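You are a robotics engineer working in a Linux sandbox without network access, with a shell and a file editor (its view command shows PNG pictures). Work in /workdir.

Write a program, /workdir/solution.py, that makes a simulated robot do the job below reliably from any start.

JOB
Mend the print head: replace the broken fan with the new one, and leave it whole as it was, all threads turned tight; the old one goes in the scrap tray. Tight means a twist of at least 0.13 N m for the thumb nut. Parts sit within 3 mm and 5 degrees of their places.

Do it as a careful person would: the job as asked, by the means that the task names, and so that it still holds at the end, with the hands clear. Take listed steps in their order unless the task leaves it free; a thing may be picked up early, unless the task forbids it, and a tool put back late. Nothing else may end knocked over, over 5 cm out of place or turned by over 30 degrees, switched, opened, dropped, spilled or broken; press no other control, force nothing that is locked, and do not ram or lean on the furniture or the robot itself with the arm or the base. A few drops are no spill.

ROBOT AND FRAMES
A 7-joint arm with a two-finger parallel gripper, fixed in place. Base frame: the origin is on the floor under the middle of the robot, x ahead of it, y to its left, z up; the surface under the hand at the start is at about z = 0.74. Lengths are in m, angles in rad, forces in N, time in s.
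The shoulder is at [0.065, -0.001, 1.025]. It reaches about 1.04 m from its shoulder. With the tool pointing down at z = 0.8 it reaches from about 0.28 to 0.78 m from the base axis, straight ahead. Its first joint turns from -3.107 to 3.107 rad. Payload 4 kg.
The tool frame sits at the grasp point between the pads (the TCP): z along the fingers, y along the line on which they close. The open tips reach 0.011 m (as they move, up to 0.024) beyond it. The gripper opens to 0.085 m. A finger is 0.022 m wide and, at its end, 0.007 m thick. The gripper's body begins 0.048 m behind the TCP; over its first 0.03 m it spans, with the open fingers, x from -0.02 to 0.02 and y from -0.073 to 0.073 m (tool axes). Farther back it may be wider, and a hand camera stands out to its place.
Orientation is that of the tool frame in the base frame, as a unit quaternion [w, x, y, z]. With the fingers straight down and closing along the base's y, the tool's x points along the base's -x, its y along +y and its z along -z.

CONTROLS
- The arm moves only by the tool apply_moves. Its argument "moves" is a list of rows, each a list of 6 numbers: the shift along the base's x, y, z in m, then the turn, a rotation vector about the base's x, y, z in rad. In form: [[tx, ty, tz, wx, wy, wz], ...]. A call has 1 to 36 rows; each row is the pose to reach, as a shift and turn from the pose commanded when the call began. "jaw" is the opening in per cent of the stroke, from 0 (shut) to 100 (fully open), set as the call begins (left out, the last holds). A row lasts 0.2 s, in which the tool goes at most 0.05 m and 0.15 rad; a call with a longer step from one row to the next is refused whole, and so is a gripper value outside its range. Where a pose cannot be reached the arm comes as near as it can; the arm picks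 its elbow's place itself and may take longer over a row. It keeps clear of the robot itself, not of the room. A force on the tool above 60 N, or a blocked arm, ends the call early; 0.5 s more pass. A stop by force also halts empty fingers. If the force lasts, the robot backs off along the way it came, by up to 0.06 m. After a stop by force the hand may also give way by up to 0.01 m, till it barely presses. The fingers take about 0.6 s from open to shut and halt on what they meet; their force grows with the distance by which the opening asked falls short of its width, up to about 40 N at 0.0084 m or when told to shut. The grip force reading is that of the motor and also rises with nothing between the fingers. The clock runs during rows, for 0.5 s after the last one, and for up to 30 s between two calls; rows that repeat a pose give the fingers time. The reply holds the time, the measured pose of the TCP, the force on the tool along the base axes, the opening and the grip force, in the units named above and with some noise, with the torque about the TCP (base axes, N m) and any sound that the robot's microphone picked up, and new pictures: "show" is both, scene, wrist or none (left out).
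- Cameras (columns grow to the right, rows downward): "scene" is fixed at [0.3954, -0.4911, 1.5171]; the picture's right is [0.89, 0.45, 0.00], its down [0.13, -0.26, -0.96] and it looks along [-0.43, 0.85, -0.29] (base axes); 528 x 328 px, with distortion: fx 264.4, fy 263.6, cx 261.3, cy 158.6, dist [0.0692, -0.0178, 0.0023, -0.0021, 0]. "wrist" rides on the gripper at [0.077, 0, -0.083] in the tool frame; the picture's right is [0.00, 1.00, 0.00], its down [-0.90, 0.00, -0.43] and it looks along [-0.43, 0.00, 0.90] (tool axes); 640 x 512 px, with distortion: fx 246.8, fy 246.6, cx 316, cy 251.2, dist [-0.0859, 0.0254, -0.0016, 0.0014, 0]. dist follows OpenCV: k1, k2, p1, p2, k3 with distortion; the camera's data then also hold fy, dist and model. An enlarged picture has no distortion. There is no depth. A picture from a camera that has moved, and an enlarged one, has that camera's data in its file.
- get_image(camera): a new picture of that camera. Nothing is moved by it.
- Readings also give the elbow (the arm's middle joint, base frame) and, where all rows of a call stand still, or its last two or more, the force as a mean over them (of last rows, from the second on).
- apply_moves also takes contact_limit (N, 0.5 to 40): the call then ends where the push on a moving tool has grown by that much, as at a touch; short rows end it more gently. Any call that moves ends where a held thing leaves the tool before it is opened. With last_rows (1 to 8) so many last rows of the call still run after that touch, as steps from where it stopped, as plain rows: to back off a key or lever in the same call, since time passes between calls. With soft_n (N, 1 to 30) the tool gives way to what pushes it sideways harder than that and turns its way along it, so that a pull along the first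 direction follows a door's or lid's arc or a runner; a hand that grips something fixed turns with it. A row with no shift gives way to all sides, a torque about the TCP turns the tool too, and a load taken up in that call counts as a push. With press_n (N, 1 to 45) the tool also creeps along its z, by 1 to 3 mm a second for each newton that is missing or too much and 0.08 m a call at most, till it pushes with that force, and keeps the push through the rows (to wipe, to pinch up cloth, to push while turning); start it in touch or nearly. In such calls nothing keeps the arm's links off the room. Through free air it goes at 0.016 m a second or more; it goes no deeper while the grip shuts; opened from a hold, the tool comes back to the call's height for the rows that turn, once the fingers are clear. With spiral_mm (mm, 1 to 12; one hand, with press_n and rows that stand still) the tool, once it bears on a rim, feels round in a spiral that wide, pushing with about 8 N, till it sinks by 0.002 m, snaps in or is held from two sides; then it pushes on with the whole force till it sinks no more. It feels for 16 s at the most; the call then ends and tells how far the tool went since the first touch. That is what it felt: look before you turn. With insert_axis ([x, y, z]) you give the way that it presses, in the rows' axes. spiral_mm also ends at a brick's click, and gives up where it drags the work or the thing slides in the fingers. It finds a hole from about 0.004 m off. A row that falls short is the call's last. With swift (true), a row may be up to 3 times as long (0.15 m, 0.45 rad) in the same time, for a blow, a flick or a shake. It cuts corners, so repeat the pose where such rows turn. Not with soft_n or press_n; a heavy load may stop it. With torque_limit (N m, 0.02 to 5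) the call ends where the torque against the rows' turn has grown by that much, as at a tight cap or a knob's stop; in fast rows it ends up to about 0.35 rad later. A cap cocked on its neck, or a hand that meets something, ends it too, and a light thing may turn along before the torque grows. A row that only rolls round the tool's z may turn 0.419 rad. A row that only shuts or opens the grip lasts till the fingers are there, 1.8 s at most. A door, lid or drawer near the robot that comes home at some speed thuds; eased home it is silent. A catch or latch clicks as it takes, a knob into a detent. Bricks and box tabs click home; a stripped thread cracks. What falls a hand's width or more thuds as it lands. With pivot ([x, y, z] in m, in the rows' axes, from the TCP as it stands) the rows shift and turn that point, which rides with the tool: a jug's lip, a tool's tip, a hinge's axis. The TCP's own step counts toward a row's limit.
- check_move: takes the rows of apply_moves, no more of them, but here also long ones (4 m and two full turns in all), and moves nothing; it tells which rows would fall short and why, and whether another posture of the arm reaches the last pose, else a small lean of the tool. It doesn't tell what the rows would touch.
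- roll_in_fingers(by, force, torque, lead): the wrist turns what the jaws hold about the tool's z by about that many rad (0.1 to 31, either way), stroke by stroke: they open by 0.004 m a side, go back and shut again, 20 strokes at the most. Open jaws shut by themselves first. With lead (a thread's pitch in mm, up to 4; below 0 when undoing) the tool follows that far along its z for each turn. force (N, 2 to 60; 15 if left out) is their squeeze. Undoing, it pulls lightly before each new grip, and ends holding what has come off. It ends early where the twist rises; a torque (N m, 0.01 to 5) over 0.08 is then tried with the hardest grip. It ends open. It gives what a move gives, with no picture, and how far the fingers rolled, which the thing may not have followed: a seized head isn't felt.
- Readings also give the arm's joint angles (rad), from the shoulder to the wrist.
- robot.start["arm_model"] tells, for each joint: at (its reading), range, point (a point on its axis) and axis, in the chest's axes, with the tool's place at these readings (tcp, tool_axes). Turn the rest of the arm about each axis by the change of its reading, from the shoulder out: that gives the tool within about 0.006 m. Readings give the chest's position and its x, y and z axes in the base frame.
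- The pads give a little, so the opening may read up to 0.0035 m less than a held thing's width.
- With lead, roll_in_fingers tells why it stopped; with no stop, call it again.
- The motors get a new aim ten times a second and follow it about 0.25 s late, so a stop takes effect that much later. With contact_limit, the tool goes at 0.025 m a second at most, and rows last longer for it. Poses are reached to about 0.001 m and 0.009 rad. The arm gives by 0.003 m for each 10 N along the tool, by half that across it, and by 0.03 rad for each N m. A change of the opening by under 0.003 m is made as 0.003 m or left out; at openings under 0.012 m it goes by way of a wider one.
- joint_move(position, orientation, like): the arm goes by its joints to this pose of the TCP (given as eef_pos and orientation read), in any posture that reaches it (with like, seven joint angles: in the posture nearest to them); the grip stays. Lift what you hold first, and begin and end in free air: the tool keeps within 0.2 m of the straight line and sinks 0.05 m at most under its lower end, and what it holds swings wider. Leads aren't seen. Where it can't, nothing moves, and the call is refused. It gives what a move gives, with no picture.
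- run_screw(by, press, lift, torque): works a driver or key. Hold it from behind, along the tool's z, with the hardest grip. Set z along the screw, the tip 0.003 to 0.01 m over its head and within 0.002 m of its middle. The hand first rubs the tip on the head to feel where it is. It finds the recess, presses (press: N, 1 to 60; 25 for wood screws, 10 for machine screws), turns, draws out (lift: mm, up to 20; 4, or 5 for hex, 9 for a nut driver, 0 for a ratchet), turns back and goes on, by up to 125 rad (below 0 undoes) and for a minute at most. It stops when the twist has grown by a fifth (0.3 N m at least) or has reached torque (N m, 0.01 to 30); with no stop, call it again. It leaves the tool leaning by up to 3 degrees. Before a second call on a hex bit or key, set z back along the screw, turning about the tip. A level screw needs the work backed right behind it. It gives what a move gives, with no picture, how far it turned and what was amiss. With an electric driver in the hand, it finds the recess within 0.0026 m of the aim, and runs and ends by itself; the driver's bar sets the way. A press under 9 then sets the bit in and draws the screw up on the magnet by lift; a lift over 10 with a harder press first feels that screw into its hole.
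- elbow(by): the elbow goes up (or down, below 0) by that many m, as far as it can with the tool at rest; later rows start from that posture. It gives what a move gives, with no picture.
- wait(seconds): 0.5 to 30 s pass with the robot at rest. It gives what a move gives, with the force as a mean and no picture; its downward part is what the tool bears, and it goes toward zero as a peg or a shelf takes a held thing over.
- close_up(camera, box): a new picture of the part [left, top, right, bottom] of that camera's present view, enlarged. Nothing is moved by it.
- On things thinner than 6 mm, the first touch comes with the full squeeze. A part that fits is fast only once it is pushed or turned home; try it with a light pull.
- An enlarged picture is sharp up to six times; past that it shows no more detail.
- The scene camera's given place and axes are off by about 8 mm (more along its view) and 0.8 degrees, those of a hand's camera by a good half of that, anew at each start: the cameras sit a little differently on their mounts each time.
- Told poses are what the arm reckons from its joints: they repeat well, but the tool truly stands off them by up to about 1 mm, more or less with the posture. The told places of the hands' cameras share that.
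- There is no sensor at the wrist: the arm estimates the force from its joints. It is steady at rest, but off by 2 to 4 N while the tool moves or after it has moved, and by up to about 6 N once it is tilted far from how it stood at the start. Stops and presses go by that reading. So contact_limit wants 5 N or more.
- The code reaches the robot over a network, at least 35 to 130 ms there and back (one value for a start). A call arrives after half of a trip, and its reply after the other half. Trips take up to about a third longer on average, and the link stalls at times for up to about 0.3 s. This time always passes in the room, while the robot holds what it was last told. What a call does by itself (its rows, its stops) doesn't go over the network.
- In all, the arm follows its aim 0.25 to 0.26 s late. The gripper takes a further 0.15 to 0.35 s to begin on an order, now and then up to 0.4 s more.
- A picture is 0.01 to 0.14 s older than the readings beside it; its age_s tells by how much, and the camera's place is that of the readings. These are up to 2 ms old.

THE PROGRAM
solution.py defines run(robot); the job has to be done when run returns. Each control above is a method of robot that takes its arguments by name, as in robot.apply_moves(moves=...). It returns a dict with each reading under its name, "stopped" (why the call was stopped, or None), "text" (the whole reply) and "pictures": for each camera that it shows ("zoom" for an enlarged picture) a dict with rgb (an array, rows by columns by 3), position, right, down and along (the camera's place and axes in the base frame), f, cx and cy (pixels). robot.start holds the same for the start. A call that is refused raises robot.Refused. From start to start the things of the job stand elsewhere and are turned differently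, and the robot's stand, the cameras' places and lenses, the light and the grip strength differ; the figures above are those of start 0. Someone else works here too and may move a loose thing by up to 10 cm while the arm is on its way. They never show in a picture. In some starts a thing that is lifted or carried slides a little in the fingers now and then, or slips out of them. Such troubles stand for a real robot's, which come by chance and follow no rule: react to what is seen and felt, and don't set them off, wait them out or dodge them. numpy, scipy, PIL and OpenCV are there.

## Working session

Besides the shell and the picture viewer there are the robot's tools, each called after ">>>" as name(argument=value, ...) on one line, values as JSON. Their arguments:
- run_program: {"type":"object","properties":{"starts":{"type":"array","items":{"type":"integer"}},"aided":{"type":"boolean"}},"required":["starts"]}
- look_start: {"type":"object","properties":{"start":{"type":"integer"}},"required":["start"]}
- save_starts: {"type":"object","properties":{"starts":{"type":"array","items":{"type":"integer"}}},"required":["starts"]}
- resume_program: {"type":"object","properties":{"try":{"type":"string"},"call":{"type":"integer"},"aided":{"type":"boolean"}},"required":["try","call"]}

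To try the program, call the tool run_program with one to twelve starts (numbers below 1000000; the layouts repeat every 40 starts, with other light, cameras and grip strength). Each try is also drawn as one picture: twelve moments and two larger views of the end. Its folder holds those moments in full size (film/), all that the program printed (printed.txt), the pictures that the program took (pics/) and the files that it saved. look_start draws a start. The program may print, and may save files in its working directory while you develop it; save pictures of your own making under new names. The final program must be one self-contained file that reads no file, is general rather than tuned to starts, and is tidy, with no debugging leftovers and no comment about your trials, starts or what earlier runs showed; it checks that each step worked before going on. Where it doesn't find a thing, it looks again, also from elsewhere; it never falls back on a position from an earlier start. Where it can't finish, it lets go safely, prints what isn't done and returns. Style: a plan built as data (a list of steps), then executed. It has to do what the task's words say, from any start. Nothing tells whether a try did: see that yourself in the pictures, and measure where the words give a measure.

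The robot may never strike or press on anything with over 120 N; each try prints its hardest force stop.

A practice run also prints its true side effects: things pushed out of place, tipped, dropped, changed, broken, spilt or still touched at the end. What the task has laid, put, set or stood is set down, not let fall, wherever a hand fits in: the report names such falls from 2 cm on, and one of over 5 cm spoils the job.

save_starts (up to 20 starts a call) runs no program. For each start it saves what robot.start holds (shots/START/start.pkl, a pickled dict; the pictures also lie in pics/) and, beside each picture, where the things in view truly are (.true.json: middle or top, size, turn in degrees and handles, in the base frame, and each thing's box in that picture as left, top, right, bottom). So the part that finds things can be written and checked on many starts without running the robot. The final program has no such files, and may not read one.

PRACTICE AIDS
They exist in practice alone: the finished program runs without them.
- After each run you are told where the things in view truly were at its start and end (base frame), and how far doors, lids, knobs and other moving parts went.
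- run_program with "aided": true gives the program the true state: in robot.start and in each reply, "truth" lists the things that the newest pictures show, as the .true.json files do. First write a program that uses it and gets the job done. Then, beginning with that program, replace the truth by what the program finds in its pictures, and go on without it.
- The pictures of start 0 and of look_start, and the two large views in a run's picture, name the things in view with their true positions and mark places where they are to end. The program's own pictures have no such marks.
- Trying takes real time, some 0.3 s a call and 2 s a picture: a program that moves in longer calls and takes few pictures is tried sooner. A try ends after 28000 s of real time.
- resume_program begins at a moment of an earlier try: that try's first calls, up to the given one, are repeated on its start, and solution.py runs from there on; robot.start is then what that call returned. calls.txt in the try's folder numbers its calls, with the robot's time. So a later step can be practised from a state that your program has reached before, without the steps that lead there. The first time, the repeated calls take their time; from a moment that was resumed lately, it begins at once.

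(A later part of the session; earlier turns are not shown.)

View /workdir/pics/m0.png

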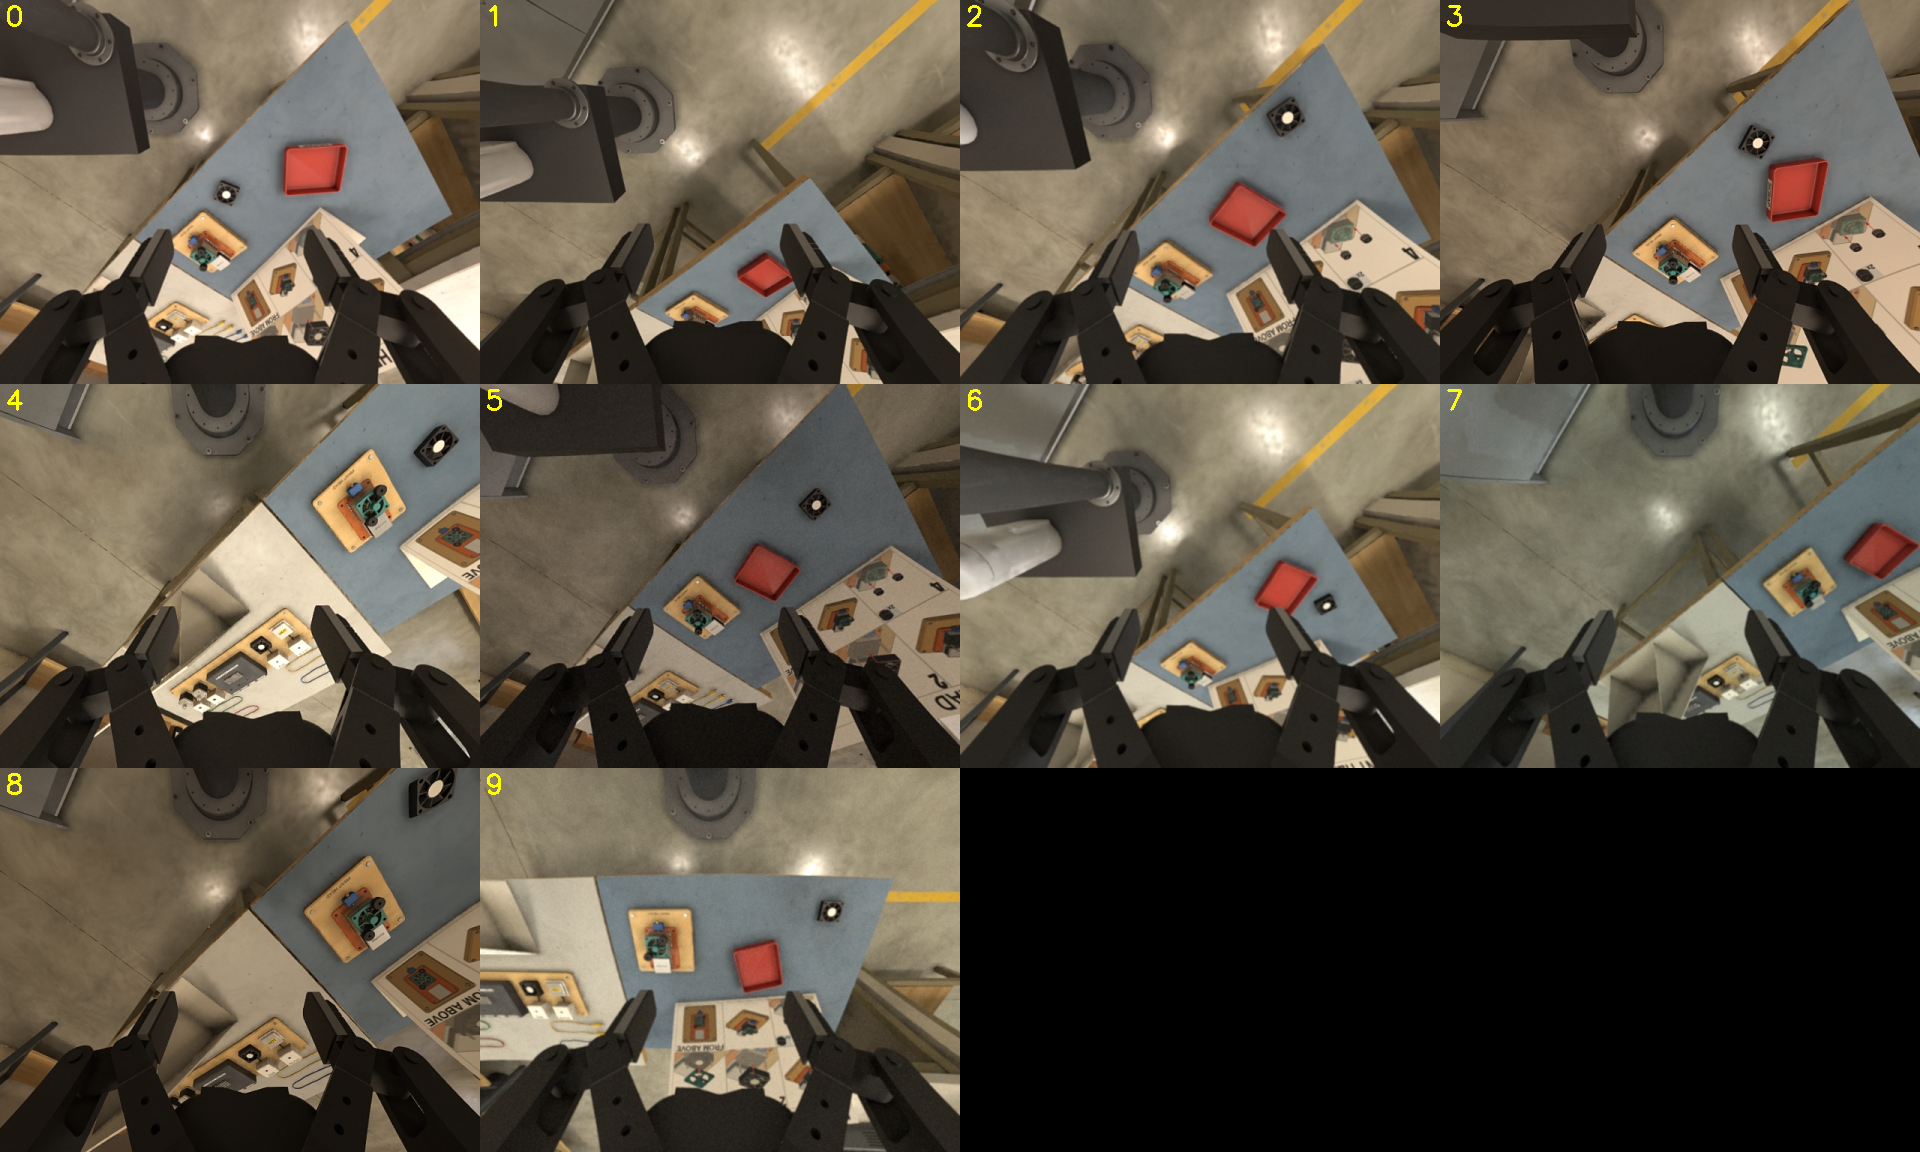

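View /workdir/pics/m1.png

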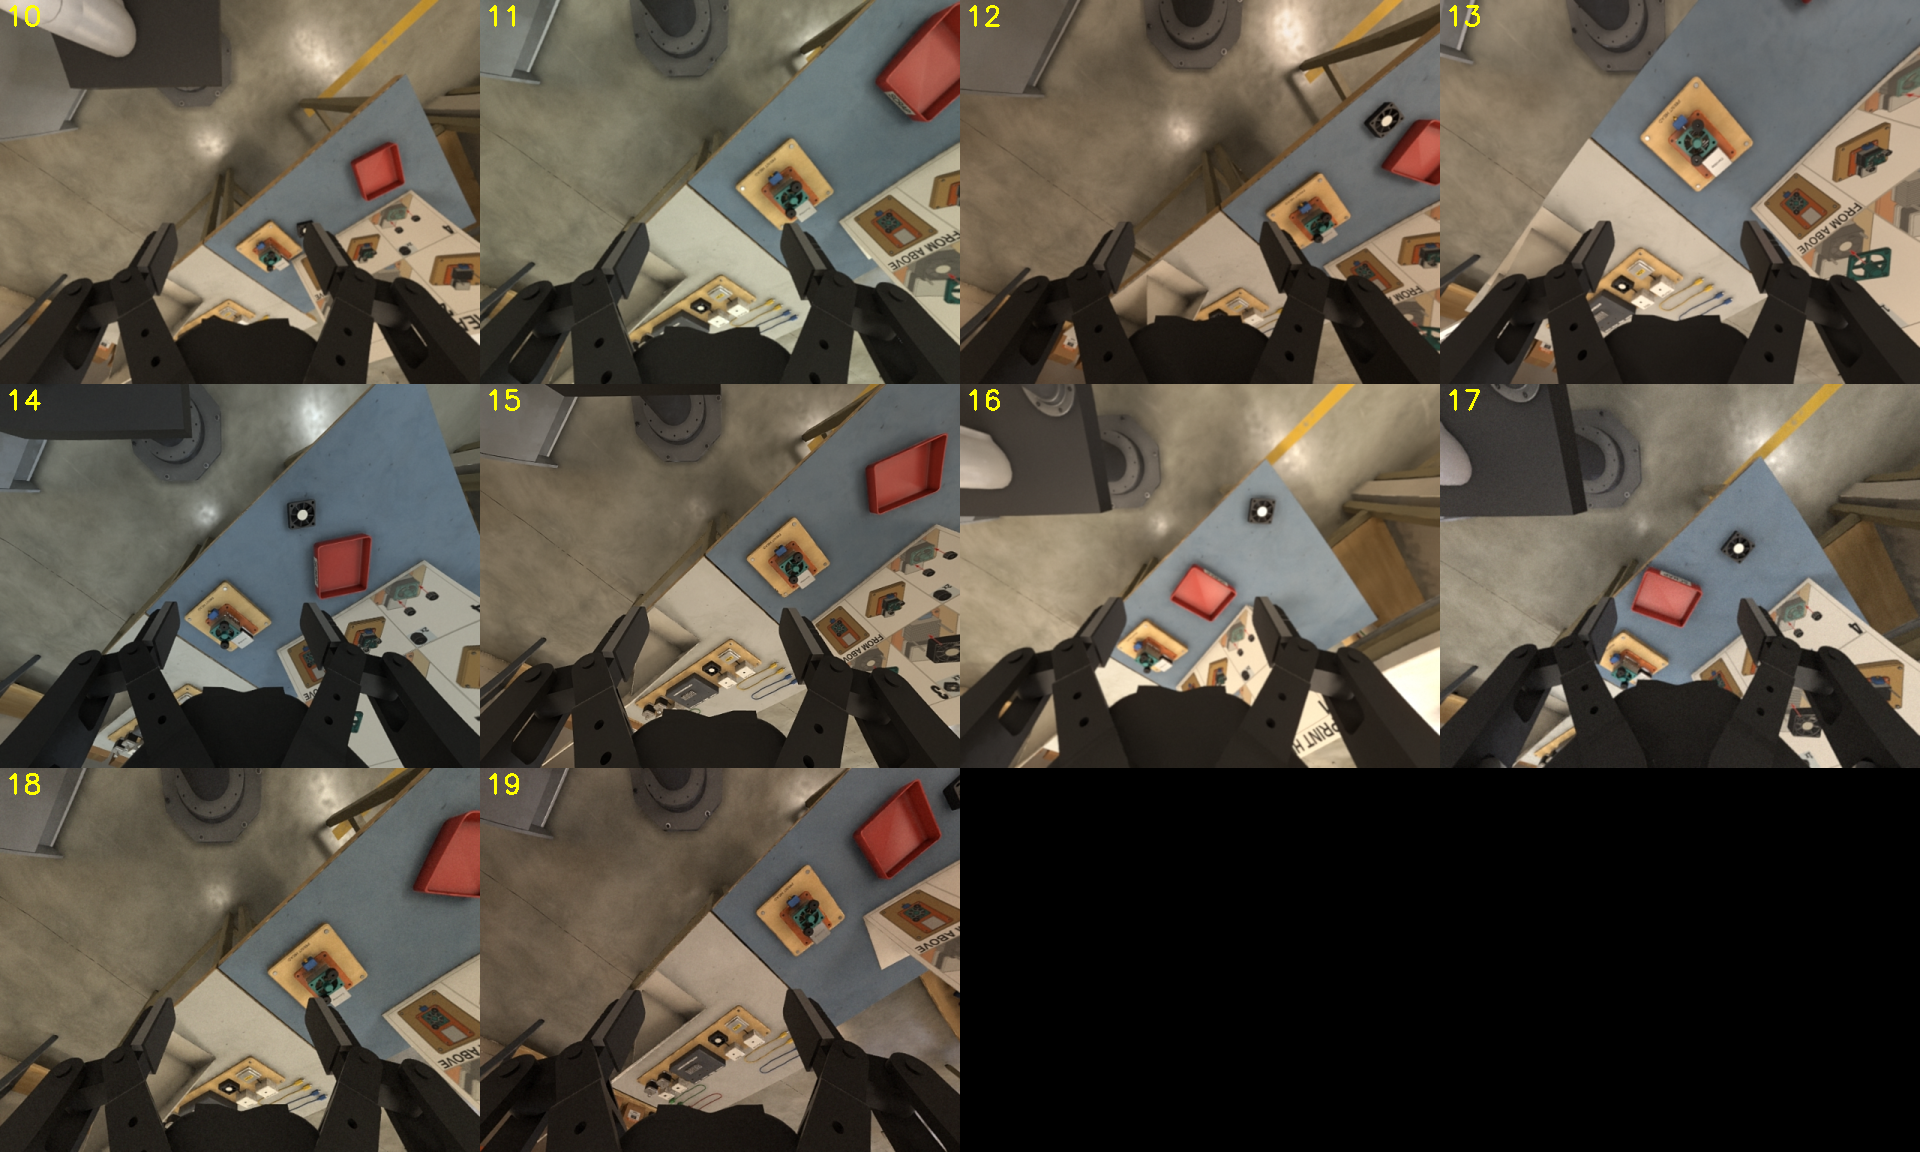

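```bash
mkdir -p /workdir/dev; cd /workdir; cat > dev/lib0.py <<'EOF'
import numpy as np, cv2, pickle
from scipy.spatial.transform import Rotation as Rot

def quat_R(q):
    return Rot.from_quat([q[1], q[2], q[3], q[0]]).as_matrix()
def down(yaw, pitch=0.0):
    """tool down, camera looking toward heading yaw; pitch>0 tilts fingers forward"""
    R0 = np.array([[-1,0,0],[0,1,0],[0,0,-1.]])
    return Rot.from_euler('z', yaw).as_matrix() @ Rot.from_euler('y', -pitch).as_matrix() @ R0
class Arm:
    def __init__(s, robot):
        s.r = robot; s.last = robot.start
        s.p = np.array(robot.start['eef_pos']); s.R = quat_R(robot.start['orientation']); s.n=0
    def sync(s):
        s.p = np.array(s.last['eef_pos']); s.R = quat_R(s.last['orientation'])
    def go(s, p=None, R=None, step=0.04, astep=0.13, hold=1, **kw):
        p = s.p if p is None else np.array(p, float); R = s.R if R is None else R
        d = p - s.p; w = Rot.from_matrix(R @ s.R.T).as_rotvec()
        n = int(max(1, np.ceil(np.linalg.norm(d)/step), np.ceil(np.linalg.norm(w)/astep)))
        if n + hold > 36:
            s.go(s.p + d/2, Rot.from_rotvec(w/2).as_matrix() @ s.R, step, astep, 0, **kw)
            if s.last['stopped']: return s.last
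            return s.go(p, R, step, astep, hold, **kw)
        rows = [list(np.r_[d, w]*min(1,(i+1)/n)) for i in range(n+hold)]
        s.last = s.r.apply_moves(moves=[[float(x) for x in r] for r in rows], **kw)
        if s.last['stopped']:
            print('STOP', s.last['text']); s.sync()
        else:
            s.p, s.R = p, R
        return s.last
    def keep(s, name, rep):
        pickle.dump({k:v for k,v in rep.items()}, open(name+'.pkl','wb'))
    def shot(s, name):
        rep = s.r.get_image(camera='wrist'); s.keep(name, rep); return rep
    def zoom(s, name, box, cam='wrist'):
        rep = s.r.close_up(camera=cam, box=[int(b) for b in box]); s.keep(name, rep); return rep
def proj(pic, P):
    P = np.atleast_2d(P) - pic['position']
    x = P @ pic['right']; y = P @ pic['down']; z = P @ pic['along']
    x/=z; y/=z
    k1,k2,p1,p2,k3 = pic.get('dist', np.zeros(5)) if pic.get('dist') is not None else np.zeros(5)
    r2 = x*x+y*y; c = 1+k1*r2+k2*r2*r2+k3*r2**3
    xd = x*c+2*p1*x*y+p2*(r2+2*x*x); yd = y*c+p1*(r2+2*y*y)+2*p2*x*y
    return np.c_[pic['f']*xd+pic['cx'], pic.get('fy',pic['f'])*yd+pic['cy']]
EOF
cat dev/lib0.py > solution.py; cat >> solution.py <<'EOF'
def run(robot):
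    a = Arm(robot)
    print(robot.start.keys()); print(robot.start.get('truth'))
    H = np.array([0.41,0.354,0.80]); y = np.radians(45)
    f = np.array([np.cos(y),np.sin(y),0]); l = np.array([-f[1],f[0],0])
    # leaflet
    a.go(H + l*0.28 - f*0.0 + [0,0,0.22], down(y, 0.5))
    r = a.shot('leaf'); print(r['text']); print(r.keys())
    z = a.zoom('leaf_a', [100,60,330,244]); print(z['text']); print({k:(v if k!='rgb' else v.shape) for k,v in z['pictures']['zoom'].items()})
    a.zoom('leaf_b', [300,60,530,244])
    a.zoom('leaf_c', [200,160,430,344])
    a.go(H + [0,0,0.22], down(y))
    for i,(yy,pitch,h) in enumerate([(y,0,0.06),(y+np.pi/2,0,0.06),(y-np.pi/2,0,0.06),(y,-0.44,0.07),(y,0.6,0.05)]):
        ff = np.array([np.cos(yy),np.sin(yy),0])
        R = down(yy,pitch)
        cam = R @ np.array([0.077,0,-0.083]); al = R @ np.array([-0.43,0,0.9])
        p = H - al*(0.12+h) - cam
        a.go(p, R)
        r = a.shot(f'h{i}')
        c = proj(r['pictures']['wrist'], H)[0]
        a.zoom(f'h{i}z', [c[0]-100,c[1]-80,c[0]+100,c[1]+80])
        print(i, r['text'])
EOF
```

```text
(no output)
```

>>> run_program(starts=[0], aided=true)

```text
start 0: the program ran to its end; ended at 22 s after 21 calls; force stops 0; side effects: none; picture: runs/004_start0/film.png
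truly, at the start (base frame, m): new fan middle [0.258, 0.414, 0.747], turned -24.0 degrees; fan guard middle [0.41, 0.354, 0.807], turned -45.0 degrees; thumb nut middle [0.382, 0.354, 0.809], turned -45.0 degrees; thumb nut middle [0.438, 0.354, 0.809], turned -45.0 degrees; broken fan middle [0.41, 0.354, 0.791], turned -45.0 degrees; scrap tray top [0.195, 0.61, 0.744], turned -85.0 degrees; scrap tray middle [0.195, 0.61, 0.754], turned -85.0 degrees
truly, at the end (base frame, m): new fan middle [0.258, 0.414, 0.747], turned -24.0 degrees; fan guard middle [0.41, 0.354, 0.807], turned -45.0 degrees; thumb nut middle [0.382, 0.354, 0.809], turned -45.0 degrees; thumb nut middle [0.438, 0.354, 0.809], turned -45.0 degrees; broken fan middle [0.41, 0.354, 0.791], turned -45.0 degrees; print head leaflet middle [0.527, 0.615, 0.873], turned -33.0 degrees; scrap tray middle [0.195, 0.61, 0.754], turned -85.0 degrees
dict_keys(['stopped', 'text', 'time', 'eef_pos', 'orientation', 'ft_force', 'ft_torque', 'grip_width', 'finger_force', 'joint angles', 'elbow', 'chest position', 'chest axes', 'truth', 'pictures', 'arm_model'])
[{'name': 'new fan', 'centre': [0.258, 0.414, 0.747], 'size': [0.05, 0.05, 0.015], 'yaw': -24.0, 'tilt': 0, 'foot_top_z': [0.74, 0.755]}, {'name': 'fan guard', 'centre': [0.41, 0.354, 0.807], 'size': [0.051, 0.051, 0.016], 'yaw': -45.0, 'tilt': 0, 'foot_top_z': [0.799, 0.815]}, {'name': 'thumb nut', 'centre': [0.382, 0.354, 0.809], 'size': [0.02, 0.019, 0.013], 'yaw': -45.0, 'tilt': 0, 'foot_top_z': [0.803, 0.816]}, {'name': 'thumb nut', 'centre': [0.438, 0.354, 0.809], 'size': [0.02, 0.019, 0.013], 'yaw': -45.0, 'tilt': 0, 'foot_top_z': [0.803, 0.816]}, {'name': 'broken fan', 'centre': [0.41, 0.354, 0.791], 'size': [0.05, 0.05, 0.015], 'yaw':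 -45.0, 'tilt': 0, 'foot_top_z': [0.784, 0.799]}, {'name': 'scrap tray', 'top': [0.195, 0.61, 0.744], 'size': [0.116, 0.096], 'yaw': -85.0}, {'name': 'scrap tray', 'centre': [0.195, 0.61, 0.754], 'size': [0.13, 0.11, 0.028], 'yaw': -85.0, 'tilt': 0, 'foot_top_z': [0.74, 0.768]}]
taken
dict_keys(['stopped', 'text', 'taken', 'truth', 'pictures'])
2.58 times; it has an f, cx and cy of its own
{'position': array([0.1347, 0.4768, 1.0557]), 'right': array([-0.7066,  0.7076, -0.0024]), 'down': array([0.4111, 0.4133, 0.8126]), 'along': array([ 0.5759,  0.5732, -0.5829]), 'f': 637.0, 'cx': 602.5, 'cy': 530.6, 'age_s': 0.044, 'rgb': (512, 640, 3)}
0 taken
1 taken
2 taken
3 taken
4 taken
```

```bash
cd /workdir; ls -R runs/004_start0 | head -80; cat runs/004_start0/calls.txt
```

```text
runs/004_start0:
calls.txt
film
film.png
h0.pkl
h0z.pkl
h1.pkl
h1z.pkl
h2.pkl
h2z.pkl
h3.pkl
h3z.pkl
h4.pkl
h4z.pkl
leaf.pkl
leaf_a.pkl
leaf_b.pkl
leaf_c.pkl
pics
printed.txt
solution.py

runs/004_start0/film:
00_0s.png
01_0s.png
02_5s.png
03_5s.png
04_5s.png
05_15s.png
06_15s.png
07_22s.png
08_22s.png
09_22s.png
10_22s.png
11_22s.png

runs/004_start0/pics:
000_scene.json
000_scene.png
000_wrist.json
000_wrist.png
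002_wrist.json
002_wrist.png
003_zoom.json
003_zoom.png
004_zoom.json
004_zoom.png
005_zoom.json
005_zoom.png
009_wrist.json
009_wrist.png
010_zoom.json
010_zoom.png
012_wrist.json
012_wrist.png
013_zoom.json
013_zoom.png
016_wrist.json
016_wrist.png
017_zoom.json
017_zoom.png
019_wrist.json
019_wrist.png
020_zoom.json
020_zoom.png
023_wrist.json
023_wrist.png
024_zoom.json
024_zoom.png
1 2.4 s apply_moves
2 2.4 s get_image
3 2.5 s close_up
4 2.6 s close_up
5 2.7 s close_up
6 5.0 s apply_moves
7 6.6 s apply_moves
8 6.7 s get_image
9 6.8 s close_up
10 9.5 s apply_moves
11 9.6 s get_image
12 9.6 s close_up
13 15.4 s apply_moves
14 15.5 s get_image
15 15.7 s close_up
16 19.1 s apply_moves
17 19.1 s get_image
18 19.2 s close_up
19 21.9 s apply_moves
20 22.1 s get_image
21 22.1 s close_up
```

View /workdir/runs/004_start0/film.png

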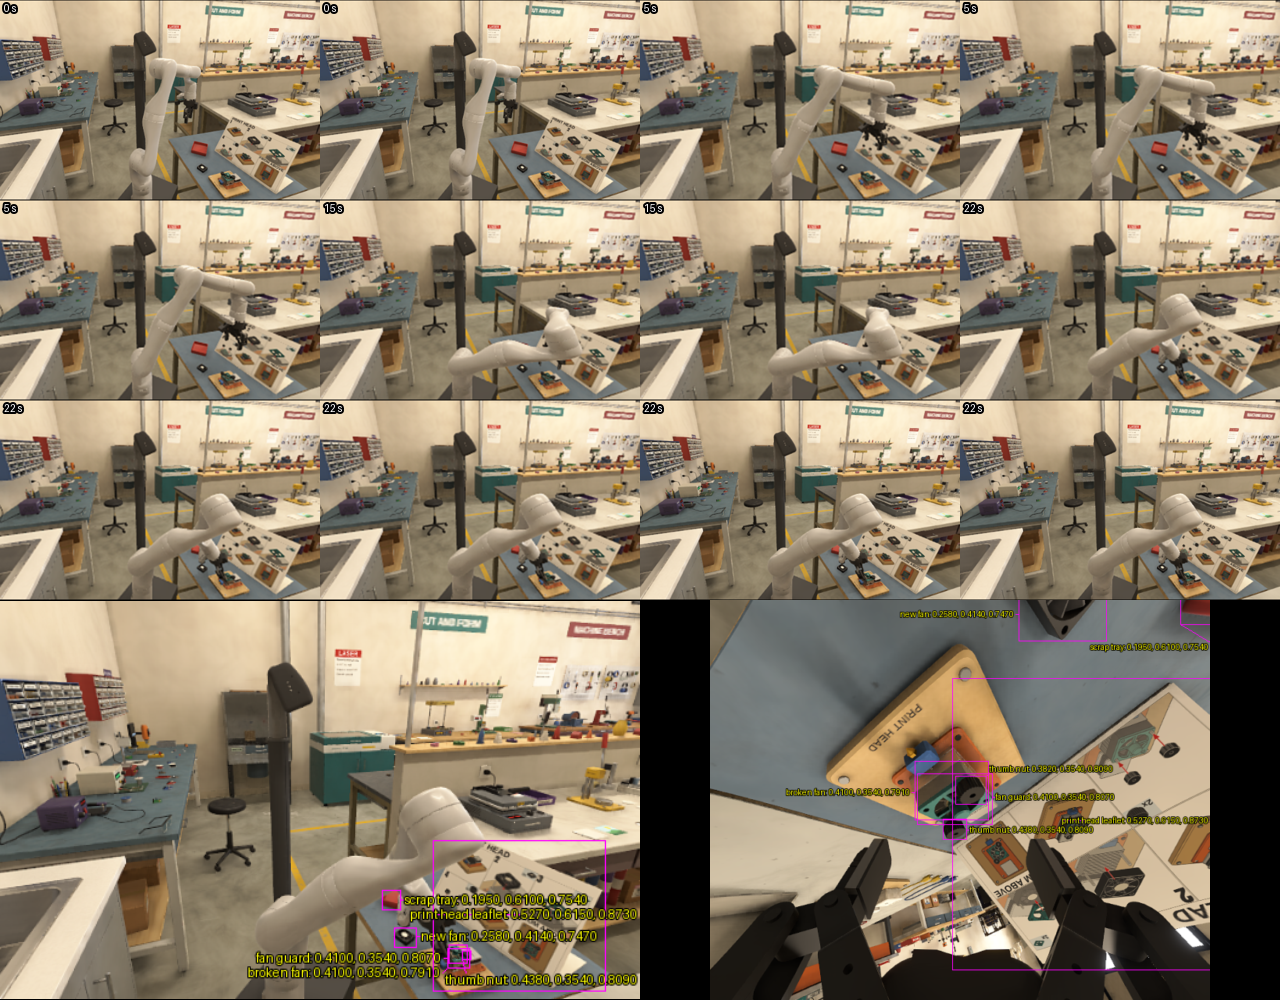

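```bash
cd /workdir; python3 -c "
import cv2,numpy as np
d='runs/004_start0/pics/'
ims=[cv2.imread(d+n+'.png')[::-1,::-1] for n in ['002_wrist','003_zoom','004_zoom','005_zoom']]
cv2.imwrite('pics/a.png',np.vstack([np.hstack(ims[:2]),np.hstack(ims[2:])]))
ims=[cv2.imread(d+n+'.png') for n in ['009_wrist','010_zoom','013_zoom','017_zoom','020_zoom','024_zoom']]
cv2.imwrite('pics/b.png',np.vstack([np.hstack(ims[:3]),np.hstack(ims[3:])]))
"
```

```text
(no output)
```

View /workdir/pics/a.png

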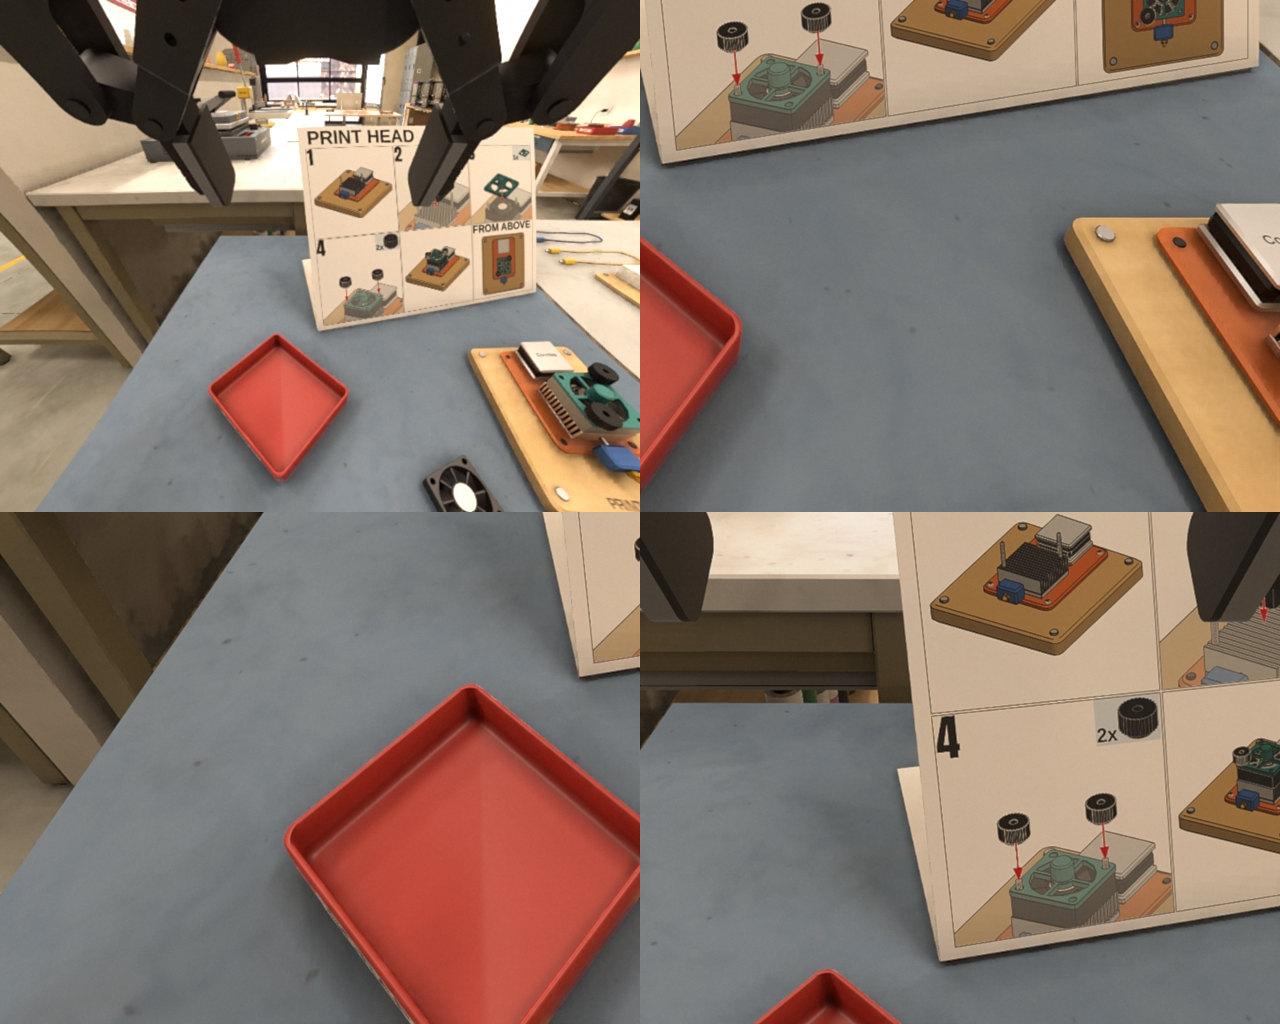

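View /workdir/pics/b.png

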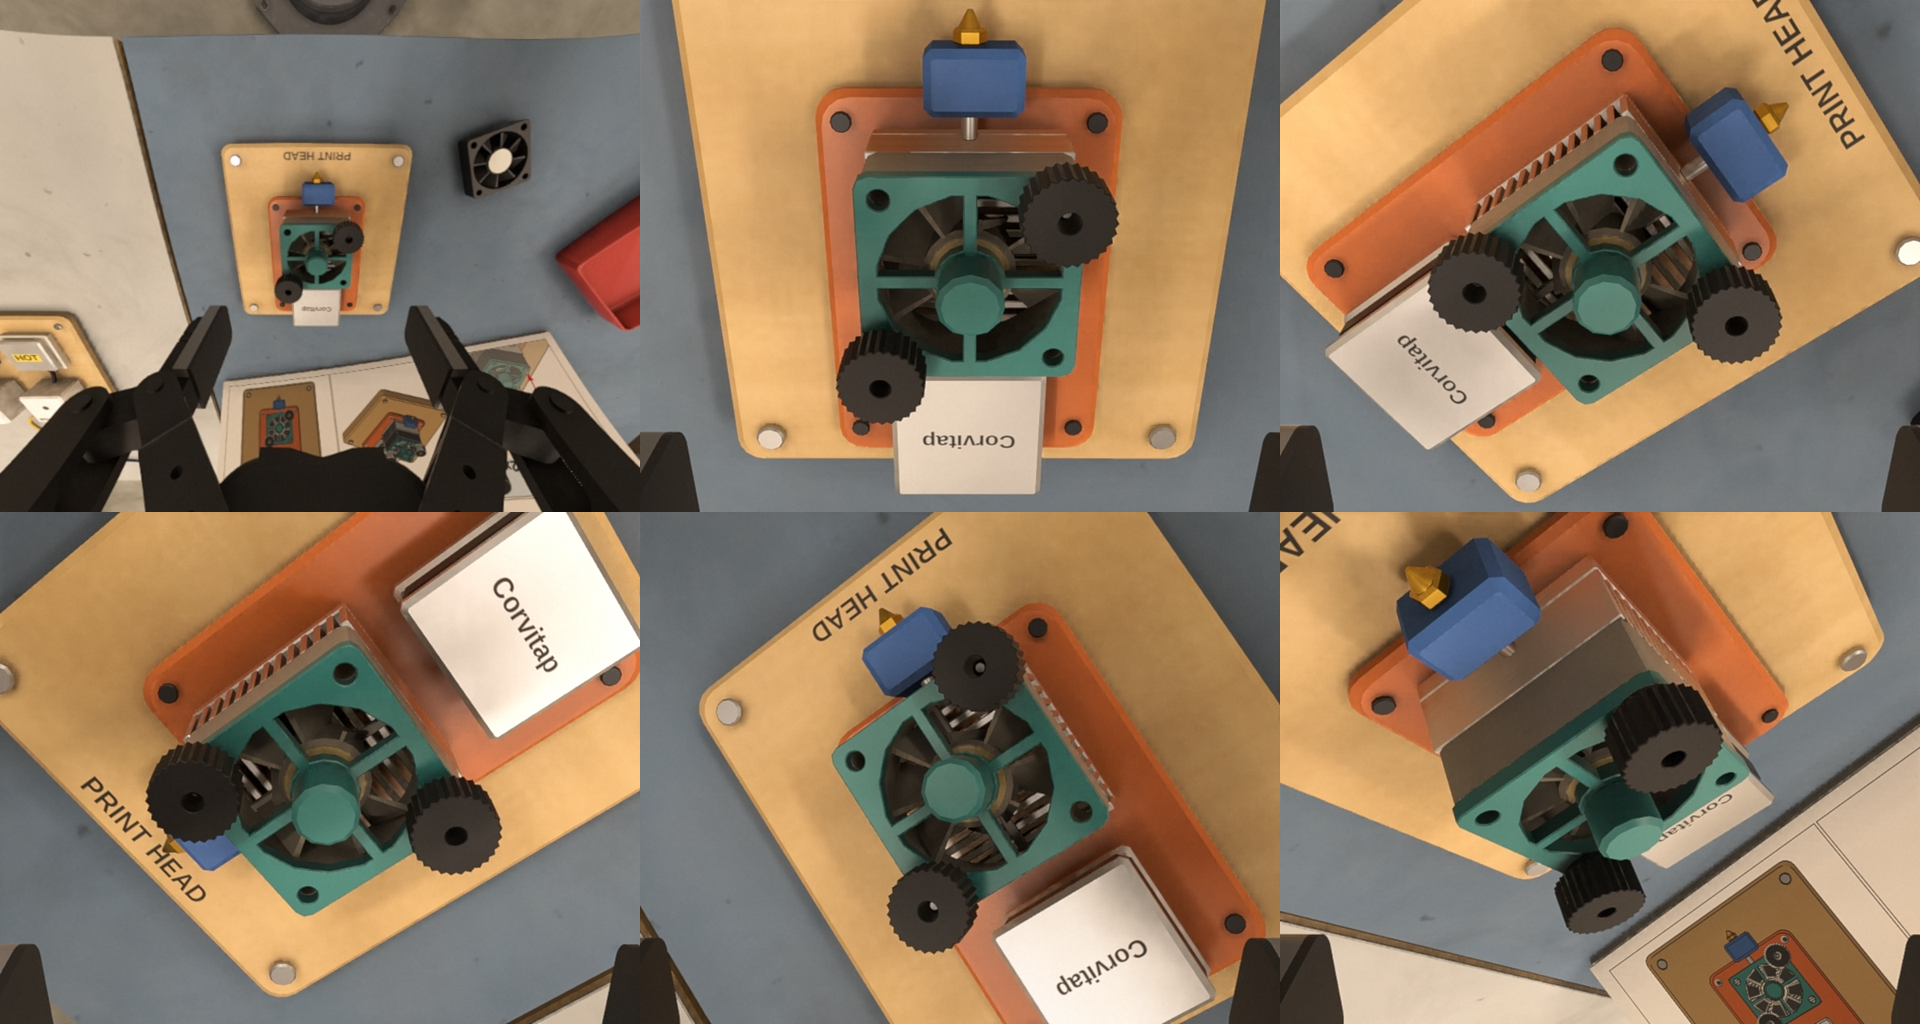

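```bash
cd /workdir; python3 -c "
import json,pickle,numpy as np
for s in range(40):
    d=pickle.load(open(f'shots/{s}/start.pkl','rb'))
    w=d['wrist']
    R=np.array([[-1,0,0],[0,1,0],[0,0,-1.]])
    print(s,d['joint angles'],np.round(np.arctan2(d['eef_pos'][1],d['eef_pos'][0]-0.06),2), w['f'],w['cx'],w['cy'],w['dist'], np.round(R.T@(w['position']-d['eef_pos']),4), d['scene']['position'], d['scene']['along'])
"
cat > dev/lib1.py <<'EOF'
import numpy as np, cv2, pickle
from scipy.spatial.transform import Rotation as Rot

def quat_R(q):
    return Rot.from_quat([q[1], q[2], q[3], q[0]]).as_matrix()
def down(yaw, pitch=0.0):
    R0 = np.array([[-1,0,0],[0,1,0],[0,0,-1.]])
    return Rot.from_euler('z', yaw).as_matrix() @ Rot.from_euler('y', -pitch).as_matrix() @ R0
def short(r):
    return ' | '.join(r['text'].split('\n')).replace('chest position','CP').split('| elbow')[0] + ' || ' + ' | '.join(r['text'].split('chest axes')[-1].split('\n')[1:]) + f" stopped={r['stopped']}"
class Arm:
    def __init__(s, robot):
        s.r = robot; s.last = robot.start; s.sync()
    def sync(s):
        s.p = np.array(s.last['eef_pos']); s.R = quat_R(s.last['orientation'])
    def go(s, p=None, R=None, step=0.04, astep=0.13, hold=1, v=True, **kw):
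        p = s.p if p is None else np.array(p, float); R = s.R if R is None else R
        d = p - s.p; w = Rot.from_matrix(R @ s.R.T).as_rotvec()
        n = int(max(1, np.ceil(np.linalg.norm(d)/step), np.ceil(np.linalg.norm(w)/astep)))
        if n + hold > 36:
            s.go(s.p + d/2, Rot.from_rotvec(w/2).as_matrix() @ s.R, step, astep, 0, **kw)
            if s.last['stopped']: return s.last
            return s.go(p, R, step, astep, hold, **kw)
        rows = [list(np.r_[d, w]*min(1,(i+1)/n)) for i in range(n+hold)]
        s.last = s.r.apply_moves(moves=[[float(x) for x in r] for r in rows], **kw)
        s.sync()
        if v: print('go', np.round(p,4), 'err mm', np.round((s.p-p)*1e3,1), np.round(Rot.from_matrix(s.R@R.T).as_rotvec(),3), short(s.last))
        return s.last
    def do(s, name, **kw):
        r = getattr(s.r, name)(**kw); s.last = r; s.sync(); print(name, kw, short(r)); return r
    def keep(s, name, rep):
        pickle.dump({k:v for k,v in rep.items()}, open(name+'.pkl','wb'))
    def shot(s, name):
        rep = s.r.get_image(camera='wrist'); s.keep(name, rep); return rep
    def zoom(s, name, box, cam='wrist'):
        rep = s.r.close_up(camera=cam, box=[int(b) for b in box]); s.keep(name, rep); return rep
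    def zoom_at(s, name, P, half=60):
        cam = dict(s.r.start['pictures']['wrist']) if 'wrist' in s.r.start.get('pictures',{}) else dict(f=247,cx=320,cy=256)
        cam.update(position=s.p+s.R@[0.077,0,-0.083], right=s.R@[0,1,0], down=s.R@[-0.902,0,-0.4317], along=s.R@[-0.4317,0,0.902])
        c = proj(cam,P)[0]
        return s.zoom(name,[c[0]-half,c[1]-half*.8,c[0]+half,c[1]+half*.8])
def proj(pic, P):
    P = np.atleast_2d(P) - pic['position']
    x = P @ pic['right']; y = P @ pic['down']; z = P @ pic['along']
    x/=z; y/=z
    k1,k2,p1,p2,k3 = pic.get('dist', np.zeros(5)) if pic.get('dist') is not None else np.zeros(5)
    r2 = x*x+y*y; c = 1+k1*r2+k2*r2*r2+k3*r2**3
    xd = x*c+2*p1*x*y+p2*(r2+2*x*x); yd = y*c+p1*(r2+2*y*y)+2*p2*x*y
    return np.c_[pic['f']*xd+pic['cx'], pic.get('fy',pic['f'])*yd+pic['cy']]
EOF
cat dev/lib1.py > solution.py; cat >> solution.py <<'EOF'
def run(robot):
    a = Arm(robot)
    y = np.radians(45)
    H = np.array([0.41,0.354,0.80])
    f = np.array([np.cos(y),np.sin(y),0]); l = np.array([-f[1],f[0],0])
    a.go(H + l*0.2 + f*0.05+ [0,0,0.28], down(y-0.1, 0.4))
    r = a.shot('leaf')
    for i,P in enumerate([[0.545,0.643,0.92],[0.66,0.568,0.92],[0.61,0.50,0.80]]):
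        a.zoom_at(f'leaf{i}',P,60)
    F = np.array([0.258,0.414,0.755])
    a.go(F+[0,0,0.15], down(np.radians(-24)))
    a.go(F+[0,0,0.06], down(np.radians(-24)))
    a.zoom_at('fan',F,60)
    # fingertip reach on the mat
    T = np.array([0.30,0.50,0.74])
    a.go(T+[0,0,0.08], down(np.radians(-45)))
    for jaw in (100,60,25,0):
        a.go(T+[0,0,0.035], down(np.radians(-45)), jaw=jaw, hold=6)
        a.go(T+[0,0,0.0], down(np.radians(-45)), step=0.002, contact_limit=6)
        a.do('wait',seconds=1)
    a.go(T+[0,0,0.15], down(np.radians(-45)), jaw=40)
    N = np.array([0.4101-0.0283,0.3536,0.816])
    a.go(N+[0,0,0.08], down(0))
    a.zoom_at('n0',N,80)
    a.go(N+[0,0,0.035], down(0))
    a.zoom_at('n1',N,80)
    a.go(N+[0,0,0.0125], down(0), step=0.005, contact_limit=8)
    a.zoom_at('n2',N,80)
    a.do('roll_in_fingers',by=-3.0,lead=-0.7,force=30)
    a.zoom_at('n3',N,80)
    print(a.shot('x')['truth'])
EOF
```

```text
Traceback (most recent call last):
  File "<string>", line 5, in <module>
    w=d['wrist']
      ~^^^^^^^^^
KeyError: 'wrist'
```

>>> run_program(starts=[0], aided=true)

```text
start 0: the program ran to its end; ended at 71 s after 31 calls; force stops 0; side effects: none; picture: runs/005_start0/film.png
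truly, at the start (base frame, m): new fan middle [0.258, 0.414, 0.747], turned -24.0 degrees; fan guard middle [0.41, 0.354, 0.807], turned -45.0 degrees; thumb nut middle [0.382, 0.354, 0.809], turned -45.0 degrees; thumb nut middle [0.438, 0.354, 0.809], turned -45.0 degrees; broken fan middle [0.41, 0.354, 0.791], turned -45.0 degrees; scrap tray top [0.195, 0.61, 0.744], turned -85.0 degrees; scrap tray middle [0.195, 0.61, 0.754], turned -85.0 degrees
truly, at the end (base frame, m): new fan middle [0.258, 0.414, 0.747], turned -24.0 degrees; fan guard middle [0.41, 0.354, 0.807], turned -45.0 degrees; thumb nut middle [0.382, 0.354, 0.81], turned 125.0 degrees; thumb nut middle [0.438, 0.354, 0.809], turned -45.0 degrees; broken fan middle [0.41, 0.354, 0.791], turned -45.0 degrees; scrap tray top [0.195, 0.61, 0.744], turned -85.0 degrees; print head leaflet middle [0.527, 0.615, 0.873], turned -33.0 degrees; scrap tray middle [0.195, 0.61, 0.754], turned -85.0 degrees
0.896 ] err mm [ 0.9 -0.1 -0.1] [0.004 0.006 0.   ] time: 37.2 | eef_pos: [0.3827, 0.3535, 0.8959] | orientation: [-0.003, 0.0, 1.0, 0.002] | ft_force: [1.0, 1.7, 0.2] | ft_torque: [-0.2, 0.14, 0.04] | grip_width: 0.034 | finger_force: 0.1 | joint angles: [0.77, 0.555, -0.084, 1.62, 0.045, 0.972, 2.274]  ||  stopped=None
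go [0.3818 0.3536 0.851 ] err mm [-0.5  0.5 -0.6] [-0.006 -0.004 -0.002] time: 38.5 | eef_pos: [0.3813, 0.3541, 0.8504] | orientation: [0.002, 0.001, 1.0, -0.003] | ft_force: [0.2, 0.9, 0.8] | ft_torque: [-0.11, -0.03, 0.14] | grip_width: 0.034 | finger_force: 0.0 | joint angles: [0.782, 0.62, -0.082, 1.677, 0.07, 0.85, 2.246]  ||  stopped=None
go [0.3818 0.3536 0.8285] err mm [ 0.2 -0.3  0.1] [ 0.002  0.002 -0.002] time: 40.3 | eef_pos: [0.382, 0.3533, 0.8286] | orientation: [-0.001, 0.001, 1.0, 0.001] | ft_force: [0.3, 0.9, 0.8] | ft_torque: [-0.07, -0.01, 0.21] | grip_width: 0.034 | finger_force: 0.0 | joint angles: [0.77, 0.654, -0.089, 1.7, 0.072, 0.791, 2.25]  ||  stopped=None
roll_in_fingers {'by': -3.0, 'lead': -0.7, 'force': 30} time: 70.8 | eef_pos: [0.3793, 0.3503, 0.8324] | orientation: [-0.008, -0.441, 0.898, 0.002] | ft_force: [0.3, 0.7, -1.2] | mean force: [0.27, 0.68, -1.15] | ft_torque: [-0.1, -0.04, 0.04] | grip_width: 0.0748 | finger_force: 0.1 | joint angles: [0.499, 0.714, -0.515, 1.684, 0.422, 0.869, 2.864]  || fingers rolled: -3.002 | strokes: 2 stopped=None
[{'name': 'new fan', 'centre': [0.258, 0.414, 0.747], 'size': [0.05, 0.05, 0.015], 'yaw': -24.0, 'tilt': 0, 'foot_top_z': [0.74, 0.755]}, {'name': 'fan guard', 'centre': [0.41, 0.354, 0.807], 'size': [0.051, 0.051, 0.016], 'yaw': -45.0, 'tilt': 0, 'foot_top_z': [0.799, 0.815]}, {'name': 'thumb nut', 'centre': [0.382, 0.354, 0.81], 'size': [0.02, 0.019, 0.013], 'yaw': 125.0, 'tilt': 0, 'foot_top_z': [0.803, 0.816]}, {'name': 'thumb nut', 'centre': [0.438, 0.354, 0.809], 'size': [0.02, 0.019, 0.013], 'yaw': -45.0, 'tilt': 0, 'foot_top_z': [0.803, 0.816]}, {'name': 'broken fan', 'centre': [0.41, 0.354, 0.791], 'size': [0.05, 0.05, 0.015], 'yaw': -45.0, 'tilt': 0, 'foot_top_z': [0.784, 0.799]}, {'name':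 'scrap tray', 'top': [0.195, 0.61, 0.744], 'size': [0.116, 0.096], 'yaw': -85.0}, {'name': 'print head leaflet', 'centre': [0.527, 0.615, 0.873], 'size': [0.42, 0.193, 0.265], 'yaw': -33.0, 'tilt': 0, 'foot_top_z': [0.74, 1.005]}, {'name': 'scrap tray', 'centre': [0.195, 0.61, 0.754], 'size': [0.13, 0.11, 0.028], 'yaw': -85.0, 'tilt': 0, 'foot_top_z': [0.74, 0.768]}]
```

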